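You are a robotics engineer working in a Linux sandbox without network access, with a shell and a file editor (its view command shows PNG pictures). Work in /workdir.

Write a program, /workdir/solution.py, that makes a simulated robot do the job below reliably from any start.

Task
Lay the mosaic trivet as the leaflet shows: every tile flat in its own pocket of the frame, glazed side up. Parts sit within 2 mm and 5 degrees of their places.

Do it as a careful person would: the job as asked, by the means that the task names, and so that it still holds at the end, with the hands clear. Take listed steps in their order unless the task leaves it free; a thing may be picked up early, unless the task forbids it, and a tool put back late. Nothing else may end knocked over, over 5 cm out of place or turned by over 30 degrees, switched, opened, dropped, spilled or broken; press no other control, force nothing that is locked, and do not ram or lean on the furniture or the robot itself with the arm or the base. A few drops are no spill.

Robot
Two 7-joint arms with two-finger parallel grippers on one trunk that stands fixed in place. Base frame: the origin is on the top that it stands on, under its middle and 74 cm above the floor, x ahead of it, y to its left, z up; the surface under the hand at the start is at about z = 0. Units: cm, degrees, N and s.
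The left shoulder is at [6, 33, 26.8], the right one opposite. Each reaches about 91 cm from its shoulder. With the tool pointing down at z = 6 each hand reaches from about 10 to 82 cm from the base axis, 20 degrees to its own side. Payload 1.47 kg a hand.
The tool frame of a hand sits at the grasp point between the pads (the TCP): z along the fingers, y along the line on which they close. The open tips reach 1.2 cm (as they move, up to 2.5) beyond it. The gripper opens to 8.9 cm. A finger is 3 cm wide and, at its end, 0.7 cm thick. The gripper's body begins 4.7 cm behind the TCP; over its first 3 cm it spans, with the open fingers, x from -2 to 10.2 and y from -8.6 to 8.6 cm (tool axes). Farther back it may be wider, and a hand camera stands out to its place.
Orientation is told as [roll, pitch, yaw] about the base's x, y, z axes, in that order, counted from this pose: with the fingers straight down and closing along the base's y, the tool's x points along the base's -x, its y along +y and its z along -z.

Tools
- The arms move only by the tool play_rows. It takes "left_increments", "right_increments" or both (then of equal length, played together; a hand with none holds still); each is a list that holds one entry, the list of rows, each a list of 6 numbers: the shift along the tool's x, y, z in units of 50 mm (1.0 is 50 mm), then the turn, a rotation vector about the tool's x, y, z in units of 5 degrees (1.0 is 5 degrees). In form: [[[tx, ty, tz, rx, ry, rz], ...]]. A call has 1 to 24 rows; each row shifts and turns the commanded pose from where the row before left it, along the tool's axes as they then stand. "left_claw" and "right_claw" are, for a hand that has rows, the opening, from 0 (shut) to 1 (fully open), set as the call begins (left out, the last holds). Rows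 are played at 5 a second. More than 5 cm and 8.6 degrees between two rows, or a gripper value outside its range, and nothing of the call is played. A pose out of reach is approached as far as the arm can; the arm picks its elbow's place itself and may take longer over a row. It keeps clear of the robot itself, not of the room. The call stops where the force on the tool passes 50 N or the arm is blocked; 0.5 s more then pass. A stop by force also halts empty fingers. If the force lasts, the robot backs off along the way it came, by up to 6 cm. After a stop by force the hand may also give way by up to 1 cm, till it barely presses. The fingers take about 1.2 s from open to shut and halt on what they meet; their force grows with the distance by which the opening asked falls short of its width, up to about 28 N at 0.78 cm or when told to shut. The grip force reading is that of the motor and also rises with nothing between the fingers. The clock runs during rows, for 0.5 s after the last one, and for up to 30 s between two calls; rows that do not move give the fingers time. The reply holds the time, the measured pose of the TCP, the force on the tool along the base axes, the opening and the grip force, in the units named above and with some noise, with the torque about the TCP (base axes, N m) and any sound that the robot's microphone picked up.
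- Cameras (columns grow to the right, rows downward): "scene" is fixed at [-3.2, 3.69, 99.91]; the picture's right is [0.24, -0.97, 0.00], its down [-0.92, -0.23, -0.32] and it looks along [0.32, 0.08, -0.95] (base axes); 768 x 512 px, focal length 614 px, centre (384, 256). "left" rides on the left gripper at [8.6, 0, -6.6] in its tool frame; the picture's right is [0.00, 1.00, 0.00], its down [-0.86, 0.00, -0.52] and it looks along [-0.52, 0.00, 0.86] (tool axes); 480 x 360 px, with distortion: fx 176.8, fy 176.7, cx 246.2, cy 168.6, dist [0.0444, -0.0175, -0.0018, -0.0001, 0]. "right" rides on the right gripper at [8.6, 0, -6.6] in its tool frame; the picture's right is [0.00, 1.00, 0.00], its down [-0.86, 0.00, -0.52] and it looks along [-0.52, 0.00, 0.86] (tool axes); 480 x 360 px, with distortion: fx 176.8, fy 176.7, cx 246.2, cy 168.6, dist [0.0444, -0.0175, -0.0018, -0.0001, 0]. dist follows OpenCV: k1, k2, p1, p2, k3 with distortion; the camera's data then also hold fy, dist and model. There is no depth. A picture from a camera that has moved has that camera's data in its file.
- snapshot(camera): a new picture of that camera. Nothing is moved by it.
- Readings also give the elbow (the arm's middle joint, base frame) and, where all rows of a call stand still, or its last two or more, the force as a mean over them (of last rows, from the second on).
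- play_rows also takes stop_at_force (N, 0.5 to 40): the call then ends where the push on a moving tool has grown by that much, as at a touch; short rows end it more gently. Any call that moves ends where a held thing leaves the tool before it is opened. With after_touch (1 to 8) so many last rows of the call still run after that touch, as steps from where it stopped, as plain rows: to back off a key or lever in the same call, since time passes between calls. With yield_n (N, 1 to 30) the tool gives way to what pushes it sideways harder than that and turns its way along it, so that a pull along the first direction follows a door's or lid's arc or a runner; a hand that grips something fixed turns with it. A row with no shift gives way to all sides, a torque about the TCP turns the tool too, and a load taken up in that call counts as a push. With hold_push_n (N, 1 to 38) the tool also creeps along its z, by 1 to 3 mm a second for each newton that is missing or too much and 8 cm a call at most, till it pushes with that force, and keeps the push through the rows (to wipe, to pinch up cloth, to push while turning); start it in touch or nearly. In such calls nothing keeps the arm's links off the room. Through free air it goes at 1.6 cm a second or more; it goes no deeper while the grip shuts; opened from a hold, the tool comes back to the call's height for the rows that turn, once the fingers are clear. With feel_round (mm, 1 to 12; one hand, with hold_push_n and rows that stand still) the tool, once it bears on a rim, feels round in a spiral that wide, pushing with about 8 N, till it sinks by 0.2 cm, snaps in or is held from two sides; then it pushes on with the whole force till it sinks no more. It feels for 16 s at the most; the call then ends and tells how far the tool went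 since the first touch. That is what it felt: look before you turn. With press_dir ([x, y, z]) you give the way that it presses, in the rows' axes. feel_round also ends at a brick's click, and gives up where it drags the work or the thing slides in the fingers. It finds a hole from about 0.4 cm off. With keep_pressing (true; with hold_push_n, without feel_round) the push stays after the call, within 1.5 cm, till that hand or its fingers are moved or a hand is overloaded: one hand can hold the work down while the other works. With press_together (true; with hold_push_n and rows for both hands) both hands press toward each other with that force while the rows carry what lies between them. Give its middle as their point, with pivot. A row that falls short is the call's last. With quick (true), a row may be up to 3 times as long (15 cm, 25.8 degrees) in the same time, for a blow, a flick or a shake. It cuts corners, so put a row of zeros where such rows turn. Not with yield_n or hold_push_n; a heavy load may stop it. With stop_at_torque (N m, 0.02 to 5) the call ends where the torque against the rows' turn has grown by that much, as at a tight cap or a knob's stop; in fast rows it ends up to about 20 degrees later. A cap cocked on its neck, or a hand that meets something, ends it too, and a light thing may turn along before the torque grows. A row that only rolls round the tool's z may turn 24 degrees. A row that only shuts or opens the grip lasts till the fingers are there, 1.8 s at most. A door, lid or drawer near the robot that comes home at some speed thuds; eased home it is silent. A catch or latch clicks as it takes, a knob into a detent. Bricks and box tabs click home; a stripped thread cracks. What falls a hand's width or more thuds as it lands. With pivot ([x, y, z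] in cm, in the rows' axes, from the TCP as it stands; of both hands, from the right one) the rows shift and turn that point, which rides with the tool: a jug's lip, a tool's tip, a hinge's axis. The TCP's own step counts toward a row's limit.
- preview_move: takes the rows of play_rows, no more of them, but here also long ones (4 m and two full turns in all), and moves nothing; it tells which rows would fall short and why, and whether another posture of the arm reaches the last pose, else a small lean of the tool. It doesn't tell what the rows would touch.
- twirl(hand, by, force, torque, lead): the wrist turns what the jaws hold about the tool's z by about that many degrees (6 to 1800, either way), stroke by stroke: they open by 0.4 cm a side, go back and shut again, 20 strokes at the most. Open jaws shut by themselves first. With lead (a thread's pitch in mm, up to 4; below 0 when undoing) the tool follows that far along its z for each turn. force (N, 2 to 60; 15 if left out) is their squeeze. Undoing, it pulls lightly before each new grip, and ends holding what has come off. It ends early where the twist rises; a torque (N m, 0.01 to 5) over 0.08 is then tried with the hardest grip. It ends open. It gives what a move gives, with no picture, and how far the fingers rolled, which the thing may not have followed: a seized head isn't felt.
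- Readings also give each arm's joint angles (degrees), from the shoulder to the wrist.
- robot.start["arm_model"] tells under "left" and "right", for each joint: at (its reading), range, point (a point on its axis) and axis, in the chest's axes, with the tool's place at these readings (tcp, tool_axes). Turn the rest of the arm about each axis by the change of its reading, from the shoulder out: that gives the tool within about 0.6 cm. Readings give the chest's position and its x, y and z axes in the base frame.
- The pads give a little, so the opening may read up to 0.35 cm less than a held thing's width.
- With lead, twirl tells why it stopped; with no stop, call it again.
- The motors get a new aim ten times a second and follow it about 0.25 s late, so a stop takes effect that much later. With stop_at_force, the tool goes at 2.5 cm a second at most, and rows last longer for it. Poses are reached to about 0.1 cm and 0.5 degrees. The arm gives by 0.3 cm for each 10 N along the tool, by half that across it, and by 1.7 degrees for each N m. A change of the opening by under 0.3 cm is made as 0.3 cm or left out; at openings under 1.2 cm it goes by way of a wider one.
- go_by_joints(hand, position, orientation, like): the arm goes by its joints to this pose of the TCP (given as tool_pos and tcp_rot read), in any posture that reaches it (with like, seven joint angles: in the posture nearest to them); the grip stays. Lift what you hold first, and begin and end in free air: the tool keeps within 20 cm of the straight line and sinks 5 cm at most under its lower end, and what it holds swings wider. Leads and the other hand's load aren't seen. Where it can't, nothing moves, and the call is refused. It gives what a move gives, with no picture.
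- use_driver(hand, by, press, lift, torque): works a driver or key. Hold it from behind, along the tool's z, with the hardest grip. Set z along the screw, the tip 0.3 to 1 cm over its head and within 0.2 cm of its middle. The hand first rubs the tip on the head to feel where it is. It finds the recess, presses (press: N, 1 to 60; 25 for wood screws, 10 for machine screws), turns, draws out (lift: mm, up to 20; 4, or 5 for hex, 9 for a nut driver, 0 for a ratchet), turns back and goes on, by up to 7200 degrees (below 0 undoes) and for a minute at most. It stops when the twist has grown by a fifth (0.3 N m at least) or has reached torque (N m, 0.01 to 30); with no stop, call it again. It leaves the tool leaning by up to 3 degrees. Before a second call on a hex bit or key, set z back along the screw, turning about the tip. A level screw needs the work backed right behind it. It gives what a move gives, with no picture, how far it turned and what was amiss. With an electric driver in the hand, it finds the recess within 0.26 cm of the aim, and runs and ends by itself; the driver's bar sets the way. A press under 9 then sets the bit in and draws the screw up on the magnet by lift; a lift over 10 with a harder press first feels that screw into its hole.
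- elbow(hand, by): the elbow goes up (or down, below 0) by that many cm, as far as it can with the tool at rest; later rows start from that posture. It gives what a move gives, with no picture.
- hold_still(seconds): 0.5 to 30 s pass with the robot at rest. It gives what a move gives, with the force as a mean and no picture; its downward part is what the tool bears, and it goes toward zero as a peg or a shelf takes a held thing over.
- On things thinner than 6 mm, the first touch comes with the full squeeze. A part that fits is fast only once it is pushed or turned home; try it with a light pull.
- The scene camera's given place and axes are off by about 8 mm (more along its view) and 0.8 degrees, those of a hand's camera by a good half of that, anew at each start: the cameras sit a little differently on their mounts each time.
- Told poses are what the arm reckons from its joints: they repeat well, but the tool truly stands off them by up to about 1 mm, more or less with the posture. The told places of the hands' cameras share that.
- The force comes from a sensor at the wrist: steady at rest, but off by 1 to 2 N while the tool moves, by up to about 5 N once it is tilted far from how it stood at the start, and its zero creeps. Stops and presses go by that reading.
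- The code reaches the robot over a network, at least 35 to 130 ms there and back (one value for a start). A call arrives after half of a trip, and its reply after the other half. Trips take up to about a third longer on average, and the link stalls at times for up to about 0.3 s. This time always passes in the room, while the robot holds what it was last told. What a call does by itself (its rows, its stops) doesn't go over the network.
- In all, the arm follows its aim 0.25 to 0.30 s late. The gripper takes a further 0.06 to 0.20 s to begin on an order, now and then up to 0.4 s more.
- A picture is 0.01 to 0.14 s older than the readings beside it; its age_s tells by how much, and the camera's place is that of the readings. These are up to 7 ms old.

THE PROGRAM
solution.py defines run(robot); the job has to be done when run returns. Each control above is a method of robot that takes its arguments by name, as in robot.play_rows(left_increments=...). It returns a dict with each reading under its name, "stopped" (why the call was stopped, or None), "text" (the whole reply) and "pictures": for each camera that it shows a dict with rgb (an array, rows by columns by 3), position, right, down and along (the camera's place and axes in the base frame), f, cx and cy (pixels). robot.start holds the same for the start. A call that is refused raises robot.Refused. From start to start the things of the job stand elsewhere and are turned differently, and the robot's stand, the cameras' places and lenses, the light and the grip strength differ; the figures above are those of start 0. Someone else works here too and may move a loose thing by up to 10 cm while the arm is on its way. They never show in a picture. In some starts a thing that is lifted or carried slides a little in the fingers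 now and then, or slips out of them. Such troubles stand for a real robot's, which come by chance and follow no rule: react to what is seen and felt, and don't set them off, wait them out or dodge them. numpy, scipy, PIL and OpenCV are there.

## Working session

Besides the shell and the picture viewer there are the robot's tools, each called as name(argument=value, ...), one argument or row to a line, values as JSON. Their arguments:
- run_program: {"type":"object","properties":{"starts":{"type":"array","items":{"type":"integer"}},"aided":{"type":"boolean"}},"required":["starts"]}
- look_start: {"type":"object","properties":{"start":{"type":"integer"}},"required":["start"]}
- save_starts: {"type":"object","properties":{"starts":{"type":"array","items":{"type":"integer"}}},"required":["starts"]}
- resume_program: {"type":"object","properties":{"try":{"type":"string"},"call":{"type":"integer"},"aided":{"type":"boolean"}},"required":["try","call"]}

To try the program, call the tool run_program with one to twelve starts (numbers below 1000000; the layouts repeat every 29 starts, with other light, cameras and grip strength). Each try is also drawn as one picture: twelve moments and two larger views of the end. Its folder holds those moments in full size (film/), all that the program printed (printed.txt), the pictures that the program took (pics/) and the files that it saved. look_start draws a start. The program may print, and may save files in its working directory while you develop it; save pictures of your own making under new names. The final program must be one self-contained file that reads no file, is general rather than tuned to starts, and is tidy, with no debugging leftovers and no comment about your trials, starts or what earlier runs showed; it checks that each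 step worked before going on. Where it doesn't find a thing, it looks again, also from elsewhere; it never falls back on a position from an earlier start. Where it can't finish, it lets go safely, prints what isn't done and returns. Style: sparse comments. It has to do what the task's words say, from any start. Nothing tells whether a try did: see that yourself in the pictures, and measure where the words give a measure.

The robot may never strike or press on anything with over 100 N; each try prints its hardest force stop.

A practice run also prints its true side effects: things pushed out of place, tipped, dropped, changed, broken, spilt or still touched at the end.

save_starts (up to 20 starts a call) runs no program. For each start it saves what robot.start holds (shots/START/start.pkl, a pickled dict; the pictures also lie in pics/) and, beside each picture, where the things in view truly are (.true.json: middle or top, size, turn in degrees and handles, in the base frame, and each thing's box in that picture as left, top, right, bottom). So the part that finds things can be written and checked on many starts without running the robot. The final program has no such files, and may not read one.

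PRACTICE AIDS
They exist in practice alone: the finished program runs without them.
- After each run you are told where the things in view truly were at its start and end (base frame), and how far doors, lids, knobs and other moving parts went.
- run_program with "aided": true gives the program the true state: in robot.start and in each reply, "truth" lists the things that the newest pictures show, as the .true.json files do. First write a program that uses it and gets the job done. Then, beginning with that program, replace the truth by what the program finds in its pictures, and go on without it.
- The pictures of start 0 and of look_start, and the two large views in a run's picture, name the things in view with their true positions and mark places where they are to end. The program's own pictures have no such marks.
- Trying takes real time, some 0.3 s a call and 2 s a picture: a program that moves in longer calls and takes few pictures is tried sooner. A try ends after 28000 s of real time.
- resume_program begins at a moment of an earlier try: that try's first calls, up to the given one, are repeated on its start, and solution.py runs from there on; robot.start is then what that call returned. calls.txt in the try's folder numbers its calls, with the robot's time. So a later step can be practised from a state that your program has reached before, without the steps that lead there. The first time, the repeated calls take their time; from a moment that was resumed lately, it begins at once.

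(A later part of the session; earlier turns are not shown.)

run_program(
  starts=[12,21,27,28],
  aided=true,
)

```text
start 12: the program crashed; ended at 27 s after 7 calls; force stops 0; side effects: none; picture: runs/008_start12/film.png
truly, at the start (base frame, cm): trivet frame middle [36.0, 5.0, 1.1], turned -90.0 degrees; large black tile middle [41.7, 37.2, 0.9], turned 50.0 degrees; large white tile middle [42.7, -13.3, 0.9], turned -86.0 degrees; large grey tile middle [27.3, 23.3, 0.9], turned -88.0 degrees; large black tile middle [27.3, -28.7, 0.9], turned 7.0 degrees; oblong white tile middle [42.7, 23.3, 0.9], turned -84.0 degrees; oblong black tile middle [44.3, -27.8, 0.9], turned 50.0 degrees; oblong white tile middle [35.0, 31.0, 0.9], turned -3.0 degrees; oblong black tile middle [37.6, -28.6, 0.9], turned -175.0 degrees; oblong white tile middle [29.7, 40.2, 0.9], turned -59.0 degrees; oblong grey tile middle [27.3, -13.3, 0.9], turned -7.0 degrees; small grey tile middle [42.7, 31.0, 0.9], turned -83.0 degrees; small grey tile middle [43.3, -19.8, 0.9], turned 102.0 degrees; small white tile middle [35.0, 38.7, 0.9], turned -5.0 degrees; small grey tile middle [35.0, -13.3, 0.9], turned -97.0 degrees; small black tile middle [35.0, 23.3, 0.9], turned -86.0 degrees
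truly, at the end (base frame, cm): trivet frame middle [36.0, 5.0, 1.1], turned -90.0 degrees; large black tile middle [41.7, 37.2, 0.9], turned 50.0 degrees; large white tile middle [42.7, -13.3, 0.9], turned -86.0 degrees; large grey tile middle [27.3, 23.3, 0.9], turned -88.0 degrees; large black tile middle [27.3, -28.7, 0.9], turned 7.0 degrees; oblong white tile middle [42.7, 23.3, 0.9], turned -84.0 degrees; oblong black tile middle [44.3, -27.8, 0.9], turned 50.0 degrees; oblong white tile middle [35.0, 31.0, 0.9], turned -3.0 degrees; oblong black tile middle [37.6, -28.6, 0.9], turned -175.0 degrees; oblong white tile middle [29.7, 40.2, 0.9], turned -59.0 degrees; oblong grey tile middle [27.3, -13.3, 0.9], turned -7.0 degrees; small grey tile middle [42.7, 31.0, 0.9], turned -83.0 degrees; small grey tile middle [43.3, -19.8, 0.9], turned 102.0 degrees; small white tile middle [35.0, 38.7, 0.9], turned -5.0 degrees; small grey tile middle [35.0, -13.3, 0.9], turned -97.0 degrees; small black tile middle [35.0, 23.3, 0.9], turned -86.0 degrees
[2] [-67.6, 11.2, 21.0, 92.1, 175.9, -77.6, 4.0]
[4] [55.1, -77.7, -51.9, 117.7, -58.8, 115.9, -175.6]
[5] scene 0.7233341932296753 [32.4  5.2  2.1  0.   0.   0. ]
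Traceback (most recent call last):
  File "solution.py", line 452, in run
    _run(Proxy())
    ~~~~^^^^^^^^^
  File "solution.py", line 404, in run
    v = A.look()
  File "solution.py", line 365, in look
    view = View(self.read(self.robot.snapshot(camera=self.side))['pictures'][self.side], self.mount)
                ~~~~~~~~~^^^^^^^^^^^^^^^^^^^^^^^^^^^^^^^^^^^^^^^
  File "solution.py", line 313, in read
    self.hand = pose(*reply[self.side + '_tool_pos'])
                      ~~~~~^^^^^^^^^^^^^^^^^^^^^^^^^
KeyError: 'left_tool_pos'

start 21: the program crashed; ended at 23 s after 7 calls; force stops 0; side effects: none; picture: runs/008_start21/film.png
truly, at the start (base frame, cm): trivet frame middle [36.0, 10.0, 1.1], turned -90.0 degrees; large black tile middle [42.7, 36.6, 0.9], turned 38.0 degrees; large white tile middle [42.7, -8.3, 0.9], turned -86.0 degrees; large grey tile middle [27.3, 28.3, 0.9], turned -88.0 degrees; large black tile middle [26.4, -22.6, 0.9], turned 104.0 degrees; oblong white tile middle [42.7, 28.3, 0.9], turned -84.0 degrees; oblong black tile middle [40.2, -25.8, 0.9], turned -93.0 degrees; oblong white tile middle [33.1, 34.4, 0.9], turned 170.0 degrees; oblong black tile middle [36.6, -13.8, 0.9], turned 104.0 degrees; oblong white tile middle [27.3, 43.7, 0.9], turned -94.0 degrees; oblong grey tile middle [27.3, -8.3, 0.9], turned -7.0 degrees; small grey tile middle [36.2, 41.2, 0.9], turned 105.0 degrees; small grey tile middle [43.4, -14.7, 0.9], turned -171.0 degrees; small white tile middle [31.7, 43.6, 0.9], turned 138.0 degrees; small grey tile middle [35.0, -8.3, 0.9], turned -97.0 degrees; small black tile middle [35.0, 28.3, 0.9], turned -86.0 degrees
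truly, at the end (base frame, cm): trivet frame middle [36.0, 10.0, 1.1], turned -90.0 degrees; large black tile middle [42.7, 36.6, 0.9], turned 38.0 degrees; large white tile middle [42.7, -8.3, 0.9], turned -86.0 degrees; large grey tile middle [27.3, 28.3, 0.9], turned -88.0 degrees; large black tile middle [26.4, -22.6, 0.9], turned 104.0 degrees; oblong white tile middle [42.7, 28.3, 0.9], turned -84.0 degrees; oblong black tile middle [40.2, -25.8, 0.9], turned -93.0 degrees; oblong white tile middle [33.1, 34.4, 0.9], turned 170.0 degrees; oblong black tile middle [36.6, -13.8, 0.9], turned 104.0 degrees; oblong white tile middle [27.3, 43.7, 0.9], turned -94.0 degrees; oblong grey tile middle [27.3, -8.3, 0.9], turned -7.0 degrees; small grey tile middle [36.2, 41.2, 0.9], turned 105.0 degrees; small grey tile middle [43.4, -14.7, 0.9], turned -171.0 degrees; small white tile middle [31.7, 43.6, 0.9], turned 138.0 degrees; small grey tile middle [35.0, -8.3, 0.9], turned -97.0 degrees; small black tile middle [35.0, 28.3, 0.9], turned -86.0 degrees
[2] [-69.6, 11.3, 23.5, 92.2, 175.6, -77.6, 4.6]
[4] [55.5, -78.4, -51.7, 117.7, -59.0, 116.3, -175.3]
[5] scene 0.658382773399353 [35.202  7.757  2.1    0.     0.    -3.   ]
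Traceback (most recent call last):
  File "solution.py", line 452, in run
    _run(Proxy())
    ~~~~^^^^^^^^^
  File "solution.py", line 404, in run
    v = A.look()
  File "solution.py", line 365, in look
    view = View(self.read(self.robot.snapshot(camera=self.side))['pictures'][self.side], self.mount)
                ~~~~~~~~~^^^^^^^^^^^^^^^^^^^^^^^^^^^^^^^^^^^^^^^
  File "solution.py", line 313, in read
    self.hand = pose(*reply[self.side + '_tool_pos'])
                      ~~~~~^^^^^^^^^^^^^^^^^^^^^^^^^
KeyError: 'left_tool_pos'

start 27: the program crashed; ended at 25 s after 7 calls; force stops 0; side effects: none; picture: runs/008_start27/film.png
truly, at the start (base frame, cm): trivet frame middle [36.0, 15.0, 1.1], turned -90.0 degrees; large black tile middle [42.7, 48.7, 0.9], turned -4.0 degrees; large white tile middle [42.7, -3.3, 0.9], turned -86.0 degrees; large grey tile middle [27.3, 33.3, 0.9], turned -88.0 degrees; large black tile middle [26.3, -16.6, 0.9], turned 95.0 degrees; oblong white tile middle [42.7, 33.3, 0.9], turned -84.0 degrees; oblong black tile middle [40.1, -21.3, 0.9], turned -59.0 degrees; oblong white tile middle [34.6, 42.9, 0.9], turned -179.0 degrees; oblong black tile middle [39.4, -10.2, 0.9], turned -1.0 degrees; oblong white tile middle [28.4, 52.5, 0.9], turned 2.0 degrees; oblong grey tile middle [27.3, -3.3, 0.9], turned -7.0 degrees; small grey tile middle [42.7, 41.0, 0.9], turned -83.0 degrees; small grey tile middle [45.7, -11.3, 0.9], turned -15.0 degrees; small white tile middle [33.8, 37.5, 0.9], turned -34.0 degrees; small grey tile middle [35.0, -3.3, 0.9], turned -97.0 degrees; small black tile middle [35.0, 33.3, 0.9], turned -86.0 degrees
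truly, at the end (base frame, cm): trivet frame middle [36.0, 15.0, 1.1], turned -90.0 degrees; large black tile middle [42.7, 48.7, 0.9], turned -4.0 degrees; large white tile middle [42.7, -3.3, 0.9], turned -86.0 degrees; large grey tile middle [27.3, 33.3, 0.9], turned -88.0 degrees; large black tile middle [26.3, -16.6, 0.9], turned 95.0 degrees; oblong white tile middle [42.7, 33.3, 0.9], turned -84.0 degrees; oblong black tile middle [40.1, -21.3, 0.9], turned -59.0 degrees; oblong white tile middle [34.6, 42.9, 0.9], turned -179.0 degrees; oblong black tile middle [39.4, -10.2, 0.9], turned -1.0 degrees; oblong white tile middle [28.4, 52.5, 0.9], turned 2.0 degrees; oblong grey tile middle [27.3, -3.3, 0.9], turned -7.0 degrees; small grey tile middle [42.7, 41.0, 0.9], turned -83.0 degrees; small grey tile middle [45.7, -11.3, 0.9], turned -15.0 degrees; small white tile middle [33.8, 37.5, 0.9], turned -34.0 degrees; small grey tile middle [35.0, -3.3, 0.9], turned -97.0 degrees; small black tile middle [35.0, 33.3, 0.9], turned -86.0 degrees
[2] [-70.0, 11.2, 24.1, 92.4, 175.1, -77.3, 4.8]
[4] [55.4, -78.2, -51.7, 117.8, -59.0, 116.3, -175.4]
[5] scene 0.7898181676864624 [32.341 14.316  2.1    0.     0.    -3.   ]
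Traceback (most recent call last):
  File "solution.py", line 452, in run
    _run(Proxy())
    ~~~~^^^^^^^^^
  File "solution.py", line 404, in run
    v = A.look()
  File "solution.py", line 365, in look
    view = View(self.read(self.robot.snapshot(camera=self.side))['pictures'][self.side], self.mount)
                ~~~~~~~~~^^^^^^^^^^^^^^^^^^^^^^^^^^^^^^^^^^^^^^^
  File "solution.py", line 313, in read
    self.hand = pose(*reply[self.side + '_tool_pos'])
                      ~~~~~^^^^^^^^^^^^^^^^^^^^^^^^^
KeyError: 'left_tool_pos'

start 28: the program crashed; ended at 22 s after 7 calls; force stops 0; side effects: none; picture: runs/008_start28/film.png
truly, at the start (base frame, cm): trivet frame middle [38.0, 9.8, 1.1], turned -95.0 degrees; large black tile middle [42.7, 43.7, 0.9], turned -4.0 degrees; large white tile middle [43.7, -10.9, 0.9], turned -92.0 degrees; large grey tile middle [27.3, 28.3, 0.9], turned -88.0 degrees; large black tile middle [26.6, -24.4, 0.9], turned 0.0 degrees; oblong white tile middle [42.7, 28.3, 0.9], turned -84.0 degrees; oblong black tile middle [41.2, -23.8, 0.9], turned -72.0 degrees; oblong white tile middle [33.7, 39.0, 0.9], turned -112.0 degrees; oblong black tile middle [44.5, -17.6, 0.9], turned -147.0 degrees; oblong white tile middle [27.3, 43.7, 0.9], turned -94.0 degrees; oblong grey tile middle [28.4, -9.1, 0.9], turned -13.0 degrees; small grey tile middle [44.9, 35.7, 0.9], turned 32.0 degrees; small grey tile middle [39.2, -18.0, 0.9], turned 91.0 degrees; small white tile middle [34.2, 45.6, 0.9], turned -125.0 degrees; small grey tile middle [36.0, -10.0, 0.9], turned -103.0 degrees; small black tile middle [35.0, 28.3, 0.9], turned -86.0 degrees
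truly, at the end (base frame, cm): trivet frame middle [38.0, 9.8, 1.1], turned -95.0 degrees; large black tile middle [42.7, 43.7, 0.9], turned -4.0 degrees; large white tile middle [43.7, -10.9, 0.9], turned -92.0 degrees; large grey tile middle [27.3, 28.3, 0.9], turned -88.0 degrees; large black tile middle [26.6, -24.4, 0.9], turned 0.0 degrees; oblong white tile middle [42.7, 28.3, 0.9], turned -84.0 degrees; oblong black tile middle [41.2, -23.8, 0.9], turned -72.0 degrees; oblong white tile middle [33.7, 39.0, 0.9], turned -112.0 degrees; oblong black tile middle [44.5, -17.6, 0.9], turned -147.0 degrees; oblong white tile middle [27.3, 43.7, 0.9], turned -94.0 degrees; oblong grey tile middle [28.4, -9.1, 0.9], turned -13.0 degrees; small grey tile middle [44.9, 35.7, 0.9], turned 32.0 degrees; small grey tile middle [39.2, -18.0, 0.9], turned 91.0 degrees; small white tile middle [34.2, 45.6, 0.9], turned -125.0 degrees; small grey tile middle [36.0, -10.0, 0.9], turned -103.0 degrees; small black tile middle [35.0, 28.3, 0.9], turned -86.0 degrees
[2] [-67.8, 11.1, 21.3, 92.3, 175.9, -77.3, 3.9]
[4] [55.5, -78.5, -51.6, 117.7, -59.1, 116.4, -175.3]
[5] scene 0.6534538269042969 [36.344 11.034  2.1    0.     0.    -6.   ]
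Traceback (most recent call last):
  File "solution.py", line 452, in run
    _run(Proxy())
    ~~~~^^^^^^^^^
  File "solution.py", line 404, in run
    v = A.look()
  File "solution.py", line 365, in look
    view = View(self.read(self.robot.snapshot(camera=self.side))['pictures'][self.side], self.mount)
                ~~~~~~~~~^^^^^^^^^^^^^^^^^^^^^^^^^^^^^^^^^^^^^^^
  File "solution.py", line 313, in read
    self.hand = pose(*reply[self.side + '_tool_pos'])
                      ~~~~~^^^^^^^^^^^^^^^^^^^^^^^^^
KeyError: 'left_tool_pos'
```

```bash
cd /workdir && ls -la . dev runs && cat dev/p1.py
```

```text
.:
total 52
drwxr-xr-x  8 agent agent  4096 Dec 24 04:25 .
drwxr-xr-x 22 root  root   4096 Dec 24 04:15 ..
drwxr-xr-x  2 agent agent  4096 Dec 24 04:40 dev
drwxr-xr-x  2 agent agent  4096 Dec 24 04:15 pics
drwxr-xr-x 11 agent agent  4096 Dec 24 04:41 runs
drwxr-xr-x 34 agent agent  4096 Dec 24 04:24 shots
-rw-r--r--  1 agent agent 19965 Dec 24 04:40 solution.py
drwxr-xr-x  3 agent agent  4096 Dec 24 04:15 start0
drwxr-xr-x  2 agent agent  4096 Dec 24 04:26 v

dev:
total 60
drwxr-xr-x 2 agent agent  4096 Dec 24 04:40 .
drwxr-xr-x 8 agent agent  4096 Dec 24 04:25 ..
-rw-r--r-- 1 agent agent  1512 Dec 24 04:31 ba.pkl
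-rw-r--r-- 1 agent agent  3918 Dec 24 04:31 ba.py
-rw-r--r-- 1 agent agent  3395 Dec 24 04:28 base.py
-rw-r--r-- 1 agent agent  1801 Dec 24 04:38 leaf.py
-rw-r--r-- 1 agent agent 12328 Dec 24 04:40 p1.py
-rw-r--r-- 1 agent agent  5023 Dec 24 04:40 p3.py
-rw-r--r-- 1 agent agent   909 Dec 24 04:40 rec.py
-rw-r--r-- 1 agent agent  1705 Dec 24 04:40 survey.py
-rw-r--r-- 1 agent agent  1041 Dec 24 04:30 v0.py

runs:
total 44
drwxr-xr-x 11 agent agent 4096 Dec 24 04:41 .
drwxr-xr-x  8 agent agent 4096 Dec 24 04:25 ..
drwxr-xr-x  3 agent agent 4096 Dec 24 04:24 003_start2
drwxr-xr-x  4 agent agent 4096 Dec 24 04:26 004_start0
drwxr-xr-x  4 agent agent 4096 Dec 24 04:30 005_start2
drwxr-xr-x  4 agent agent 4096 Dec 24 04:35 006_start0
drwxr-xr-x  4 agent agent 4096 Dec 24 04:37 007_start0
drwxr-xr-x  4 agent agent 4096 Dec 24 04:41 008_start12
drwxr-xr-x  4 agent agent 4096 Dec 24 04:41 008_start21
drwxr-xr-x  4 agent agent 4096 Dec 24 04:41 008_start27
drwxr-xr-x  4 agent agent 4096 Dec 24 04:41 008_start28
"""Lay the mosaic trivet as its leaflet shows: small tiles first, then oblong, then large."""
from dataclasses import dataclass
from itertools import product

import cv2
import numpy as np
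from scipy import ndimage
from scipy.spatial.transform import Rotation

# Sizes of the kit and of the gripper. Lengths are in cm and angles in degrees throughout.
CELLS, PITCH, JOINT, THICK = 6, 2.6, 0.2, 1.0
OUTER, INNER = 9.4, 7.85
RIM_HEIGHT, POCKET_DEPTH, RIB_HEIGHT = 2.1, 0.6, 0.4
TRAY_FLOOR = 0.4
SIZES = {(1, 1): 'small', (2, 1): 'oblong', (2, 2): 'large'}
CARD_WIDTH, CARD_HEIGHT, CARD_LEAN = 42.0, 30.6, 30.0
PLAN_UP, PLAN_RIGHT, PLAN_SCALE = 6.33, 13.38, 0.4745
TIP_REACH = ([0.0, 2.4, 3.4, 5.0, 6.0, 8.9], [2.47, 2.48, 2.43, 2.25, 2.08, 1.2])
FULL_OPEN = 8.9

TRAVEL = 6.8
DOWN = np.diag([-1.0, 1.0, -1.0, 1.0])
SIDES = np.array([[1.0, 0, 0], [0, 1, 0], [-1, 0, 0], [0, -1, 0]])


class Setback(Exception):
    """A step did not work out."""


# ---------------------------------------------------------------- geometry

def pose(x=0.0, y=0.0, z=0.0, yaw=0.0):
    c, s = np.cos(np.radians(yaw)), np.sin(np.radians(yaw))
    return np.array([[c, -s, 0, x], [s, c, 0, y], [0, 0, 1, z], [0, 0, 0, 1.0]])


def twist(v):
    """The pose given by a shift v[:3] and a rotation vector v[3:]."""
    T = pose(*v[:3])
    T[:3, :3] = cv2.Rodrigues(np.radians(np.asarray(v[3:], float)))[0]
    return T


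def untwist(T):
    return np.r_[T[:3, 3], Rotation.from_matrix(T[:3, :3]).as_rotvec(degrees=True)]


def between(A, B):
    return np.linalg.inv(A) @ B


def apply(T, points):
    return np.asarray(points, float) @ T[:3, :3].T + T[:3, 3]


def yaw_of(T):
    return np.degrees(np.arctan2(T[1, 0], T[0, 0]))


def tilt_of(T):
    return np.degrees(np.arccos(min(1.0, T[2, 2])))


def level(T, z):
    return pose(T[0, 3], T[1, 3], z, yaw_of(T))


def apart(A, B):
    return np.linalg.norm(A[:2, 3] - B[:2, 3])


def grid(xs, ys, zs=(0.0,)):
    return np.stack(np.meshgrid(xs, ys, zs, indexing='ij'), -1).reshape(-1, 3)


def span(half, step):
    return np.arange(-round(half / step), round(half / step) + 1) * step


def tip_reach(opening):
    return np.interp(opening, *TIP_REACH)


def solve(misses, spread, start=None, soft=0.5):
    """Robust least squares of pixel misses; spread is each unknown's likely size."""
    spread = np.asarray(spread, float)
    x = np.zeros(len(spread)) if start is None else start.copy()
    prior = (0.4 / spread) ** 2
    for _ in range(3):
        r = misses(x)
        J = np.stack([misses(x + d) - r for d in np.eye(len(x)) * 1e-4], 1) * 1e4
        step = np.zeros(len(x))
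        for scale in (8, 4, 2, 1, 1):
            w = 1 / (1 + ((r + J @ step) / (soft * scale)) ** 2)
            step = -np.linalg.solve(J.T @ (J * w[:, None]) + np.diag(prior), J.T @ (w * r) + prior * x)
        x = x + step
    return x


# ---------------------------------------------------------------- pictures

class View:
    """A picture with its camera; `seen` is false where the hand hides the room."""

    def __init__(self, picture, mount=np.eye(4)):
        self.picture = picture
        self.rgb = np.asarray(picture['rgb'], np.float32)
        self.told = pose(*picture['position'])
        self.told[:3, :3] = np.array([picture[k] for k in ('right', 'down', 'along')]).T
        self.camera = self.told @ mount
        self.seen = np.zeros(self.rgb.shape[:2], np.float32)
        self.seen[4:-4, 4:-4] = 1

    def pixels(self, points, camera=None):
        camera = self.camera if camera is None else camera
        p = self.picture
        local = (points - camera[:3, 3]) @ camera[:3, :3]
        depth = np.maximum(local[..., 2], 0.3)
        x, y = local[..., 0] / depth, local[..., 1] / depth
        k1, k2, p1, p2, k3 = p.get('dist', [0] * 5)
        r = np.minimum(x * x + y * y, 3.5)
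        gain = 1 + r * (k1 + r * (k2 + r * k3))
        u = x * gain + 2 * p1 * x * y + p2 * (r + 2 * x * x)
        v = y * gain + 2 * p2 * x * y + p1 * (r + 2 * y * y)
        return np.stack([p['f'] * u + p['cx'], p.get('fy', p['f']) * v + p['cy']], -1) - 0.5

    def hide(self, points):
        hull = cv2.convexHull(self.pixels(points).clip(-3000, 3000).astype(np.int32))
        cv2.fillConvexPoly(self.seen, hull, 0)

    def shows(self, points):
        return sample(self.seen, self.pixels(points)) > 0.99

    def colours(self, points):
        return sample(self.rgb, self.pixels(points))

    def across(self, points, along, outward, reach):
        """Colour profiles across an edge: its pixels, its normals, the offsets and the slopes."""
        uv = self.pixels(points)
        d = self.pixels(points + 0.01 * along) - uv
        normal = d[:, ::-1] * [-1, 1] / (np.linalg.norm(d, axis=1, keepdims=True) + 1e-9)
        normal *= np.sign(((self.pixels(points + 0.01 * outward) - uv) * normal).sum(1))[:, None]
        s = span(reach + 3, 0.25)
        profile = sample(self.rgb, uv[:, None] + s[:, None] * normal[:, None], cv2.INTER_CUBIC)
        slope = 4 * ndimage.gaussian_filter1d(profile, 2.5, axis=1, order=1)
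        return uv, normal, s[12:-12], slope[:, 12:-12]


def sample(image, uv, how=cv2.INTER_LINEAR):
    flat = uv.reshape(-1, uv.shape[-2], 2).astype(np.float32)
    return cv2.remap(image, flat, None, how).reshape(uv.shape[:-1] + image.shape[2:])


@dataclass
class Edges:
    """Points of a model, and where one picture shows the edges through them."""
    view: View
    points: np.ndarray
    uv: np.ndarray
    normal: np.ndarray

    @classmethod
    def at_peaks(cls, view, points, uv, normal, s, strength, least):
        k = strength.argmax(1).clip(1, len(s) - 2)
        a, b, c = (strength[np.arange(len(k)), k + i] for i in (-1, 0, 1))
        offset = s[k] + 0.125 * (a - c) / np.minimum(a - 2 * b + c, -1e-6)
        good = (b > least) & (b >= a) & (b >= c) & (sample(view.seen, uv) > 0.99)
        return cls(view, points[good], (uv + offset[:, None] * normal)[good], normal[good])

    def misses(self, T, camera=None):
        return ((self.view.pixels(apply(T, self.points), camera) - self.uv) * self.normal).sum(1)


# ---------------------------------------------------------------- frame and leaflet
# A frame's pose lies in the middle of its rim's top, with x toward the handle.

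def search_frame(view, planes, reach_x, reach_y):
    """The best match of a wooden rim with a handle on any of these planes: (score, pose)."""
    step = 0.4
    x, y = np.meshgrid(span(12.8, step), span(12.8, step), indexing='ij')
    ring = np.maximum(abs(x), abs(y))
    tab = (np.minimum(abs(x), abs(y)) < 1.8) & (ring > OUTER) & (ring < 11.8)
    wood = (ring > INNER) & (ring < OUTER) | tab & (x > OUTER)
    around = ((ring > OUTER) & (ring < 11) | tab) & ~wood
    template = (wood / wood.sum() - around / around.sum()).astype(np.float32)
    red, blue = view.rgb[..., 0], view.rgb[..., 2]
    woody = np.clip((red - blue) / (red + blue + 20) * 4 - 0.35, 0, 1)
    woody = (woody - 0.4) * view.seen
    xs, ys = span(reach_x + 12.8, step), span(reach_y + 12.8, step)
    points = grid(xs, ys).reshape(len(xs), len(ys), 3)
    best = (-1.0, None)
    for plane in planes:
        scores = cv2.matchTemplate(sample(woody, view.pixels(apply(plane, points))), template, cv2.TM_CCORR)
        if scores.max() > best[0]:
            i, j = np.array(np.unravel_index(scores.argmax(), scores.shape)) + len(x) // 2
            best = (float(scores.max()), plane @ pose(xs[i], ys[j]))
    return best


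def spot_frame(view, x, y, reach):
    return search_frame(view, [pose(x, y, RIM_HEIGHT, yaw) for yaw in range(0, 360, 3)], reach, reach)


def rim_edges(view, T, reach):
    outward = np.repeat(SIDES, 40, 0)
    along = np.cross([0, 0, 1], outward)
    points = outward * OUTER + along * np.tile(np.linspace(-8.6, 8.6, 40), 4)[:, None]
    bare = (outward[:, 0] < 1) | (abs(points[:, 1]) > 3.6)
    points, along, outward = points[bare], along[bare] @ T[:3, :3].T, outward[bare] @ T[:3, :3].T
    uv, normal, s, slope = view.across(apply(T, points), along, outward, reach)
    return Edges.at_peaks(view, points, uv, normal, s, slope[..., 2] - slope[..., 0], 5)


def fit_rim(view, guess, spread, reaches=(8, 3, 2)):
    """The frame's pose near a guess, or None if the picture does not bear it out."""
    x = np.zeros(6)
    for reach in reaches:
        edges = rim_edges(view, guess @ twist(x), reach)
        x = solve(lambda d: edges.misses(guess @ twist(d)), spread, x, reach / 6)
    T = guess @ twist(x)
    hits = edges.points[abs(edges.misses(T)) < 0.7]
    per_side = (hits @ SIDES.T > OUTER - 0.1).sum(0)
    return T if len(hits) >= 25 and min(per_side[::2].sum(), per_side[1::2].sum()) >= 4 else None


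def fit_mount(views, frames):
    """How a camera sits on its hand, from the frame's pose as each of its views shows it."""
    edges = [rim_edges(view, T, 2) for view, T in zip(views, frames)]

    def misses(x):
        mount, shifts = twist(x[:6]), x[9:].reshape(-1, 6)
        T = frames[-1] @ pose(x[6], x[7], 0, x[8])
        return np.concatenate([e.misses(T @ twist(d), e.view.told @ mount) for e, d in zip(edges, shifts)])

    x = solve(misses, [0.6] * 6 + [2, 2, 4] + ([0.02] * 3 + [0.05] * 3) * len(views))
    if abs(x[9:].reshape(-1, 6)[:, :3]).max() > 0.12 or np.mean(abs(misses(x)) < 0.7) < 0.85:
        raise Setback('the views of the frame disagree')
    return twist(x[:6]), frames[-1] @ pose(x[6], x[7], 0, x[8])


@dataclass(eq=False)
class Pocket:
    """Its pose is that of the laid tile's top within the frame, with x along the longer side."""
    cells: tuple
    pose: np.ndarray
    shade: str = ''
    filled: bool = False


def read_pockets(views, frame):
    """Join the cells of the frame's grid that no rib parts."""
    joined = np.zeros((2 * CELLS - 1,) * 2, bool)
    joined[::2, ::2] = True
    for i, j in np.argwhere(np.indices(joined.shape).sum(0) % 2):
        x, y = (np.array([i, j]) - CELLS + 1) * PITCH / 2
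        rib = frame @ pose(x, y, RIB_HEIGHT - POCKET_DEPTH, 0 if i % 2 else 90)
        points = apply(rib, grid(span(0.5, 0.05), span(0.8, 0.1))).reshape(21, 17, 3)
        pale = [(v.colours(points) @ [-0.3, 0, 1]).mean(1) for v in views if v.shows(points).all()]
        if not pale:
            raise Setback('part of the frame is hidden')
        joined[i, j] = np.median([p[6:15].max() - max(p[0], p[-1]) for p in pale]) < 15
    pockets = []
    for box in ndimage.find_objects(ndimage.label(joined)[0]):
        cells = [(s.stop - s.start + 1) // 2 for s in box]
        x, y = [(s.start + s.stop + 1 - 2 * CELLS) * PITCH / 4 for s in box]
        place = pose(x, y, THICK - POCKET_DEPTH, 90 * (cells[1] > cells[0]))
        pockets.append(Pocket((max(cells), min(cells)), place))
    if any(p.cells not in SIZES for p in pockets) or sum(np.prod(p.cells) for p in pockets) != CELLS ** 2:
        raise Setback('the pockets are not clear')
    return pockets


# The leaflet's pose lies in the middle of its foot, with x away from the reader.
CARD_FACE = twist([0, 0, 0, 0, CARD_LEAN - 90, 0])
CARD_PLAN = CARD_FACE @ pose(PLAN_UP, -PLAN_RIGHT) @ np.diag([PLAN_SCALE] * 3 + [1])


def read_leaflet(view, near, pockets):
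    """Give each pocket the shade that the drawing from above has; returns the leaflet's pose."""
    feet = [near @ pose(yaw=yaw) @ pose(x) for yaw in span(30, 5) for x in span(13, 0.65)]
    score, plan = search_frame(view, [foot @ CARD_PLAN for foot in feet], 0.8, 44)
    plan = fit_rim(view, plan, [2, 2, 2, 5, 1, 3], (4, 2, 2)) if score > 0.35 else None
    if plan is None:
        raise Setback('the leaflet is not in sight')
    patches = [apply(plan @ p.pose @ pose(z=-p.pose[2, 3]), grid(span(0.6, 0.3), span(0.6, 0.3)) * [*p.cells, 0])
               for p in pockets]
    light = np.array([view.colours(patch).mean(1) for patch in patches])
    light = (light - light.mean(1).min()) / np.ptp(light.mean(1))
    print('plan', round(score, 2), np.sort(light.mean(1)).round(2), light.std(1).max())
    if light.std(1).max() > 0.08 or not all(view.shows(patch).all() for patch in patches):
        raise Setback('the leaflet does not match the pockets')
    for pocket, value in zip(pockets, light.mean(1)):
        pocket.shade = 'white' if value > 0.65 else 'grey' if value > 0.16 else 'black'
    return level(plan @ np.linalg.inv(CARD_PLAN), 0)
```

```bash
cd /workdir && cat dev/p3.py dev/survey.py dev/rec.py
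```

```text
# ---------------------------------------------------------------- arms
# A hand's pose lies at the TCP, with z up the fingers and x away from its camera.

class Arm:
    def __init__(self, robot, side):
        self.robot, self.side = robot, side
        model = robot.start['arm_model'][side]
        self.base = np.array(model['point'][0][:2])
        self.sense = round(model['axis'][0][2])
        self.mount = np.eye(4)
        self.flipped = None
        self.parked = False
        self.read(robot.start)
        self.aim = self.hand

    def read(self, reply):
        self.hand = pose(*reply[self.side + '_tool_pos'])
        self.hand[:3, :3] = Rotation.from_euler('xyz', reply[self.side + '_tcp_rot'], degrees=True).as_matrix()
        self.opening = reply[self.side + '_opening']
        self.push = reply[self.side + '_wrist_force'][2]
        self.elbow = np.array(reply[self.side + '_elbow'])
        return reply

    def polar(self, T):
        d = T[:2, 3] - self.base
        return np.hypot(*d), np.degrees(np.arctan2(d[1], d[0]))

    def wrist_angle(self, T, flipped):
        return self.sense * (self.polar(T)[1] - yaw_of(T)) - (0 if flipped else 180)

    def way(self, start, goal, step):
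        """Poses from start to goal; the hand never turns through the backward heading."""
        yaws = np.array([yaw_of(start), yaw_of(goal)])
        leans = np.array([untwist(between(level(T, T[2, 3]), T)) for T in (start, goal)])
        shift = goal[:3, 3] - start[:3, 3]
        turn = np.ptp(yaws) + np.linalg.norm(leans[1] - leans[0])
        count = int(max(np.linalg.norm(shift) / step, turn / 8)) + 1
        return [pose(*(start[:3, 3] + t * shift), [1 - t, t] @ yaws) @ twist([1 - t, t] @ leans)
                for t in np.arange(1, count + 1) / count]

    def play(self, path, opening=None, **options):
        """Play poses as rows; returns whether the robot stopped them early."""
        if opening is not None:
            options[self.side + '_claw'] = float(opening / FULL_OPEN)
        for first in range(0, len(path), 24):
            part = [self.aim] + path[first:first + 24]
            rows = [(untwist(DOWN @ between(a, b) @ DOWN) / 5).round(6).tolist() for a, b in zip(part, part[1:])]
            reply = self.read(self.robot.play_rows(**{self.side + '_increments': [rows]}, **options))
            self.aim = self.hand if reply['stopped'] else part[-1]
            if reply['stopped']:
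                return True
        return False

    def move(self, *goals, opening=None, step=4.0, rest=1, **options):
        """Go through free air. The commanded pose is never told, so the readings keep it in step."""
        path = [self.aim]
        for goal in goals:
            path += self.way(path[-1], goal, step)
        self.parked = False
        if self.play(path[1:] + path[-1:] * rest, opening, **options):
            raise Setback('the arm was stopped on its way')
        miss = untwist(between(self.aim, self.hand))
        worst = max(np.linalg.norm(miss[:3]), np.linalg.norm(miss[3:]) / 4)
        self.aim = self.aim @ twist(miss * (1 if worst > 0.3 else 0.35))
        if worst > 0.8:
            raise Setback('the arm fell short')

    def look(self, held=None):
        view = View(self.read(self.robot.snapshot(camera=self.side))['pictures'][self.side], self.mount)
        gap, tip = self.opening / 2, -tip_reach(self.opening)
        margin = 0.7 if np.array_equal(self.mount, np.eye(4)) else 0.15
        outline = [(gap - margin, tip - margin), (gap + 0.9 + margin, tip - margin), (gap - margin, 6),
                   (gap + 2.6 + margin, tip + 4.5), (gap + 4 + margin, 6)]
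        for side in (-1, 1):
            view.hide(apply(self.hand, [(x, side * y, z) for x in (-1.6, 1.6) for y, z in outline]))
        view.hide(apply(self.hand, grid((-2.5, 2), span(9, 1), (3.8, 6))))
        if held is not None:
            view.hide(apply(self.hand, held))
        return view

    def park(self, flipped=None):
        """Wait off to the side. With its wrist flipped over, the arm works close to its own base."""
        heading = -50 * self.sense
        out = pose(*self.base, 0, heading) @ pose(38)
        if not self.parked:
            radius, bearing = self.polar(self.aim)
            slant = yaw_of(self.aim) - bearing if self.flipped is None else 0 if self.flipped else -50 * self.sense
            over = [pose(*self.base, 30, b) @ pose(38, 0, 0, slant) for b in np.linspace(bearing, heading, 4)]
            self.move(level(self.aim, max(self.aim[2, 3], 12)), *over)
        if flipped is not None and flipped != self.flipped:
            yaw = heading if flipped else 0
            like = [-50, 10, 0, 100, 170, -70, 0] if flipped else [-50, -15, 0, 125, 0, 70, -130]
            self.read(self.robot.go_by_joints(hand=self.side, position=[*map(float, out[:2, 3]), 30.0],
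                                              orientation=[0, 0, yaw], like=like))
            self.aim, self.flipped = self.hand, flipped
        self.parked = True


def run(robot):
    L, R = Arm(robot, 'left'), Arm(robot, 'right')
    L.park(True); print(LOG[-1][2]['left_joint angles'])
    R.park(False); print(LOG[-1][2]['right_joint angles'])
    score, frame = spot_frame(View(robot.snapshot(camera='scene')['pictures']['scene']), 38, 0, 40)
    print('scene', score, untwist(frame))
    for A in (L, R):
        def at(dx, dy, z, yaw): return pose(frame[0, 3], frame[1, 3], z, yaw) @ pose(dx, dy)
        A.move(at(2, 0, 22, 0), at(2, 0, 14, 8), rest=2)
        v = A.look()
        score, frame = spot_frame(v, *frame[:2, 3], 12)
        views, frames = [v], [fit_rim(v, frame, [1, 1, 1, 1, 1, 3])]
        print(score, untwist(frame), untwist(frames[0]))
        for yaw in ([98, 45, -8, -45, -82] if A.flipped else [-8, -45, -82, -128]):
            A.move(at(-1, 0, 8, yaw), rest=2)
            views.append(A.look()); frames.append(fit_rim(views[-1], frame, [1, 1, 1, 1, 1, 3], (22, 10, 4, 2)))
            print(untwist(frames[-1]) if frames[-1] is not None else None)
        A.mount, frame = fit_mount(views, frames + [frame])
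        print('mount', untwist(A.mount), untwist(frame))
        for v in views: v.camera = v.told @ A.mount
        pockets = read_pockets(views, frame)
        A.move(at(6, -12, 17, 0) @ twist([0, 0, 0, 0, -20, 0]), rest=2)
        try:
            print('leaflet', untwist(read_leaflet(A.look(), at(17, 0, 0, 0), pockets)), ''.join(p.shade[0] for p in pockets))
        except Setback as e:
            print(e)
        A.move(at(4, -27 * A.sense, 20, 0) @ pose(yaw=0 if A.flipped else -25), rest=2); A.look()
        A.move(at(9, -27 * A.sense, 16, 0) @ pose(yaw=0 if A.flipped else -25), rest=2); A.look()
        A.park()


_run = run


def run(robot):
    import pickle, traceback
    log = []

    class Proxy:
        Refused = robot.Refused
        start = robot.start

        def __getattr__(self, name):
            def call(**kw):
                try:
                    r = getattr(robot, name)(**kw)
                except robot.Refused as e:
                    log.append((name, kw, str(e)))
                    raise
                log.append((name, kw, {**r, 'pictures': {c: {k: v for k, v in p.items() if k != 'rgb'} for c, p in r['pictures'].items()}}))
                return r
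            return call
    import builtins
    globals()['print'] = lambda *a: builtins.print('[%d]' % len(log), *a)
    globals()['LOG'] = log
    np.set_printoptions(suppress=True, linewidth=200, precision=3, legacy='1.25')
    try:
        _run(Proxy())
    finally:
        pickle.dump((robot.start, log), open('log.pkl', 'wb'))
```

```bash
cd /workdir && cat dev/base.py
```

```text
import pickle, time
import numpy as np
from scipy.spatial.transform import Rotation as Rot

R0 = np.diag([-1.0, 1.0, -1.0])

def tool_axes(rpy):
    return Rot.from_euler('xyz', rpy, degrees=True).as_matrix() @ R0

class Arm:
    def __init__(self, robot, side):
        self.robot, self.side = robot, side
        self.take(robot.start)
        self.p, self.R = self.pos.copy(), self.axes.copy()
    def take(self, r):
        self.r = r
        self.pos = np.array(r[self.side + '_tool_pos'], float)
        self.axes = tool_axes(r[self.side + '_tcp_rot'])
        return r
    def rows(self, p, R, step=4.5, turn=8.0):
        p = np.array(p, float)
        rv = Rot.from_matrix(self.R.T @ R).as_rotvec()
        n = int(max(1, np.ceil(np.linalg.norm(p - self.p) / step), np.ceil(np.degrees(np.linalg.norm(rv)) / turn)))
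        out = []
        for k in range(n):
            Rk = self.R @ Rot.from_rotvec(rv * k / n).as_matrix()
            out.append([*(Rk.T @ (p - self.p) / n / 5), *(np.degrees(rv) / n / 5)])
        self.p, self.R = p, R
        return [[float(x) for x in r] for r in out]
    def play(self, rows, claw=None, **kw):
        for k in range(0, len(rows), 24):
            a = {self.side + '_increments': [rows[k:k + 24]]}
            if claw is not None:
                a[self.side + '_claw'] = claw
            r = self.take(self.robot.play_rows(**a, **kw))
            if r['stopped']:
                self.p, self.R = self.pos.copy(), self.axes.copy()
                break
        return r
    def move(self, p, rpy=(0, 0, 0), claw=None, step=4.5, wait=0, **kw):
        return self.play(self.rows(p, tool_axes(rpy), step) + [[0.0] * 6] * wait, claw, **kw)
    def claw(self, c, n=7):
        return self.play([[0.0] * 6] * n, c)
    def say(self, tag=''):
        r, s = self.r, self.side
        print(tag, 't', r['clock'], 'cmd', self.p.round(2), 'pos', r[s + '_tool_pos'], r[s + '_tcp_rot'], 'F', r[s + '_wrist_force'], 'M', r[s + '_moment'], 'open', r[s + '_opening'], r[s + '_finger_force'], 'q', r[s + '_joint angles'], r['stopped'])

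from scipy.optimize import least_squares
class Chain:
    def __init__(self, start, side):
        m = start['arm_model'][side]
        self.at = np.array(m['at']); self.range = np.array(m['range'])
        self.point = np.array(m['point']) + start['chest position']
        self.axis = np.array(m['axis']); self.tcp = np.array(m['tcp']) + start['chest position']
        self.tool = np.array(m['tool_axes']).T
    def fk(self, q):
        turns = Rot.from_rotvec(self.axis * np.radians(np.array(q) - self.at)[:, None]).as_matrix()
        R, t, pts = np.eye(3), np.zeros(3), []
        for T, a in zip(turns, self.point):
            pts.append(R @ a + t)
            t = t + R @ (a - T @ a); R = R @ T
        return R @ self.tcp + t, R @ self.tool, np.array(pts)
    def ik(self, p, yaw, q5):
        s = self.axis[0][2]
        az = np.degrees(np.arctan2(p[1] - self.point[0][1], p[0] - self.point[0][0]))
        R = tool_axes((0, 0, yaw))
        flip = abs(q5) > 90
        q = np.array([s * az, 0, 0, 130, q5, -35 if flip else 35, (s * (az - yaw) + (180 if flip else 0)) % 360 - 180])
        def f(q):
            a, B, _ = self.fk(q)
            return np.r_[a - p, 30 * Rot.from_matrix(R.T @ B).as_rotvec(), 0.1 * (q[4] - q5)]
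        r = least_squares(f, q, method='lm')
        return r.x, np.abs(r.fun).max()
```

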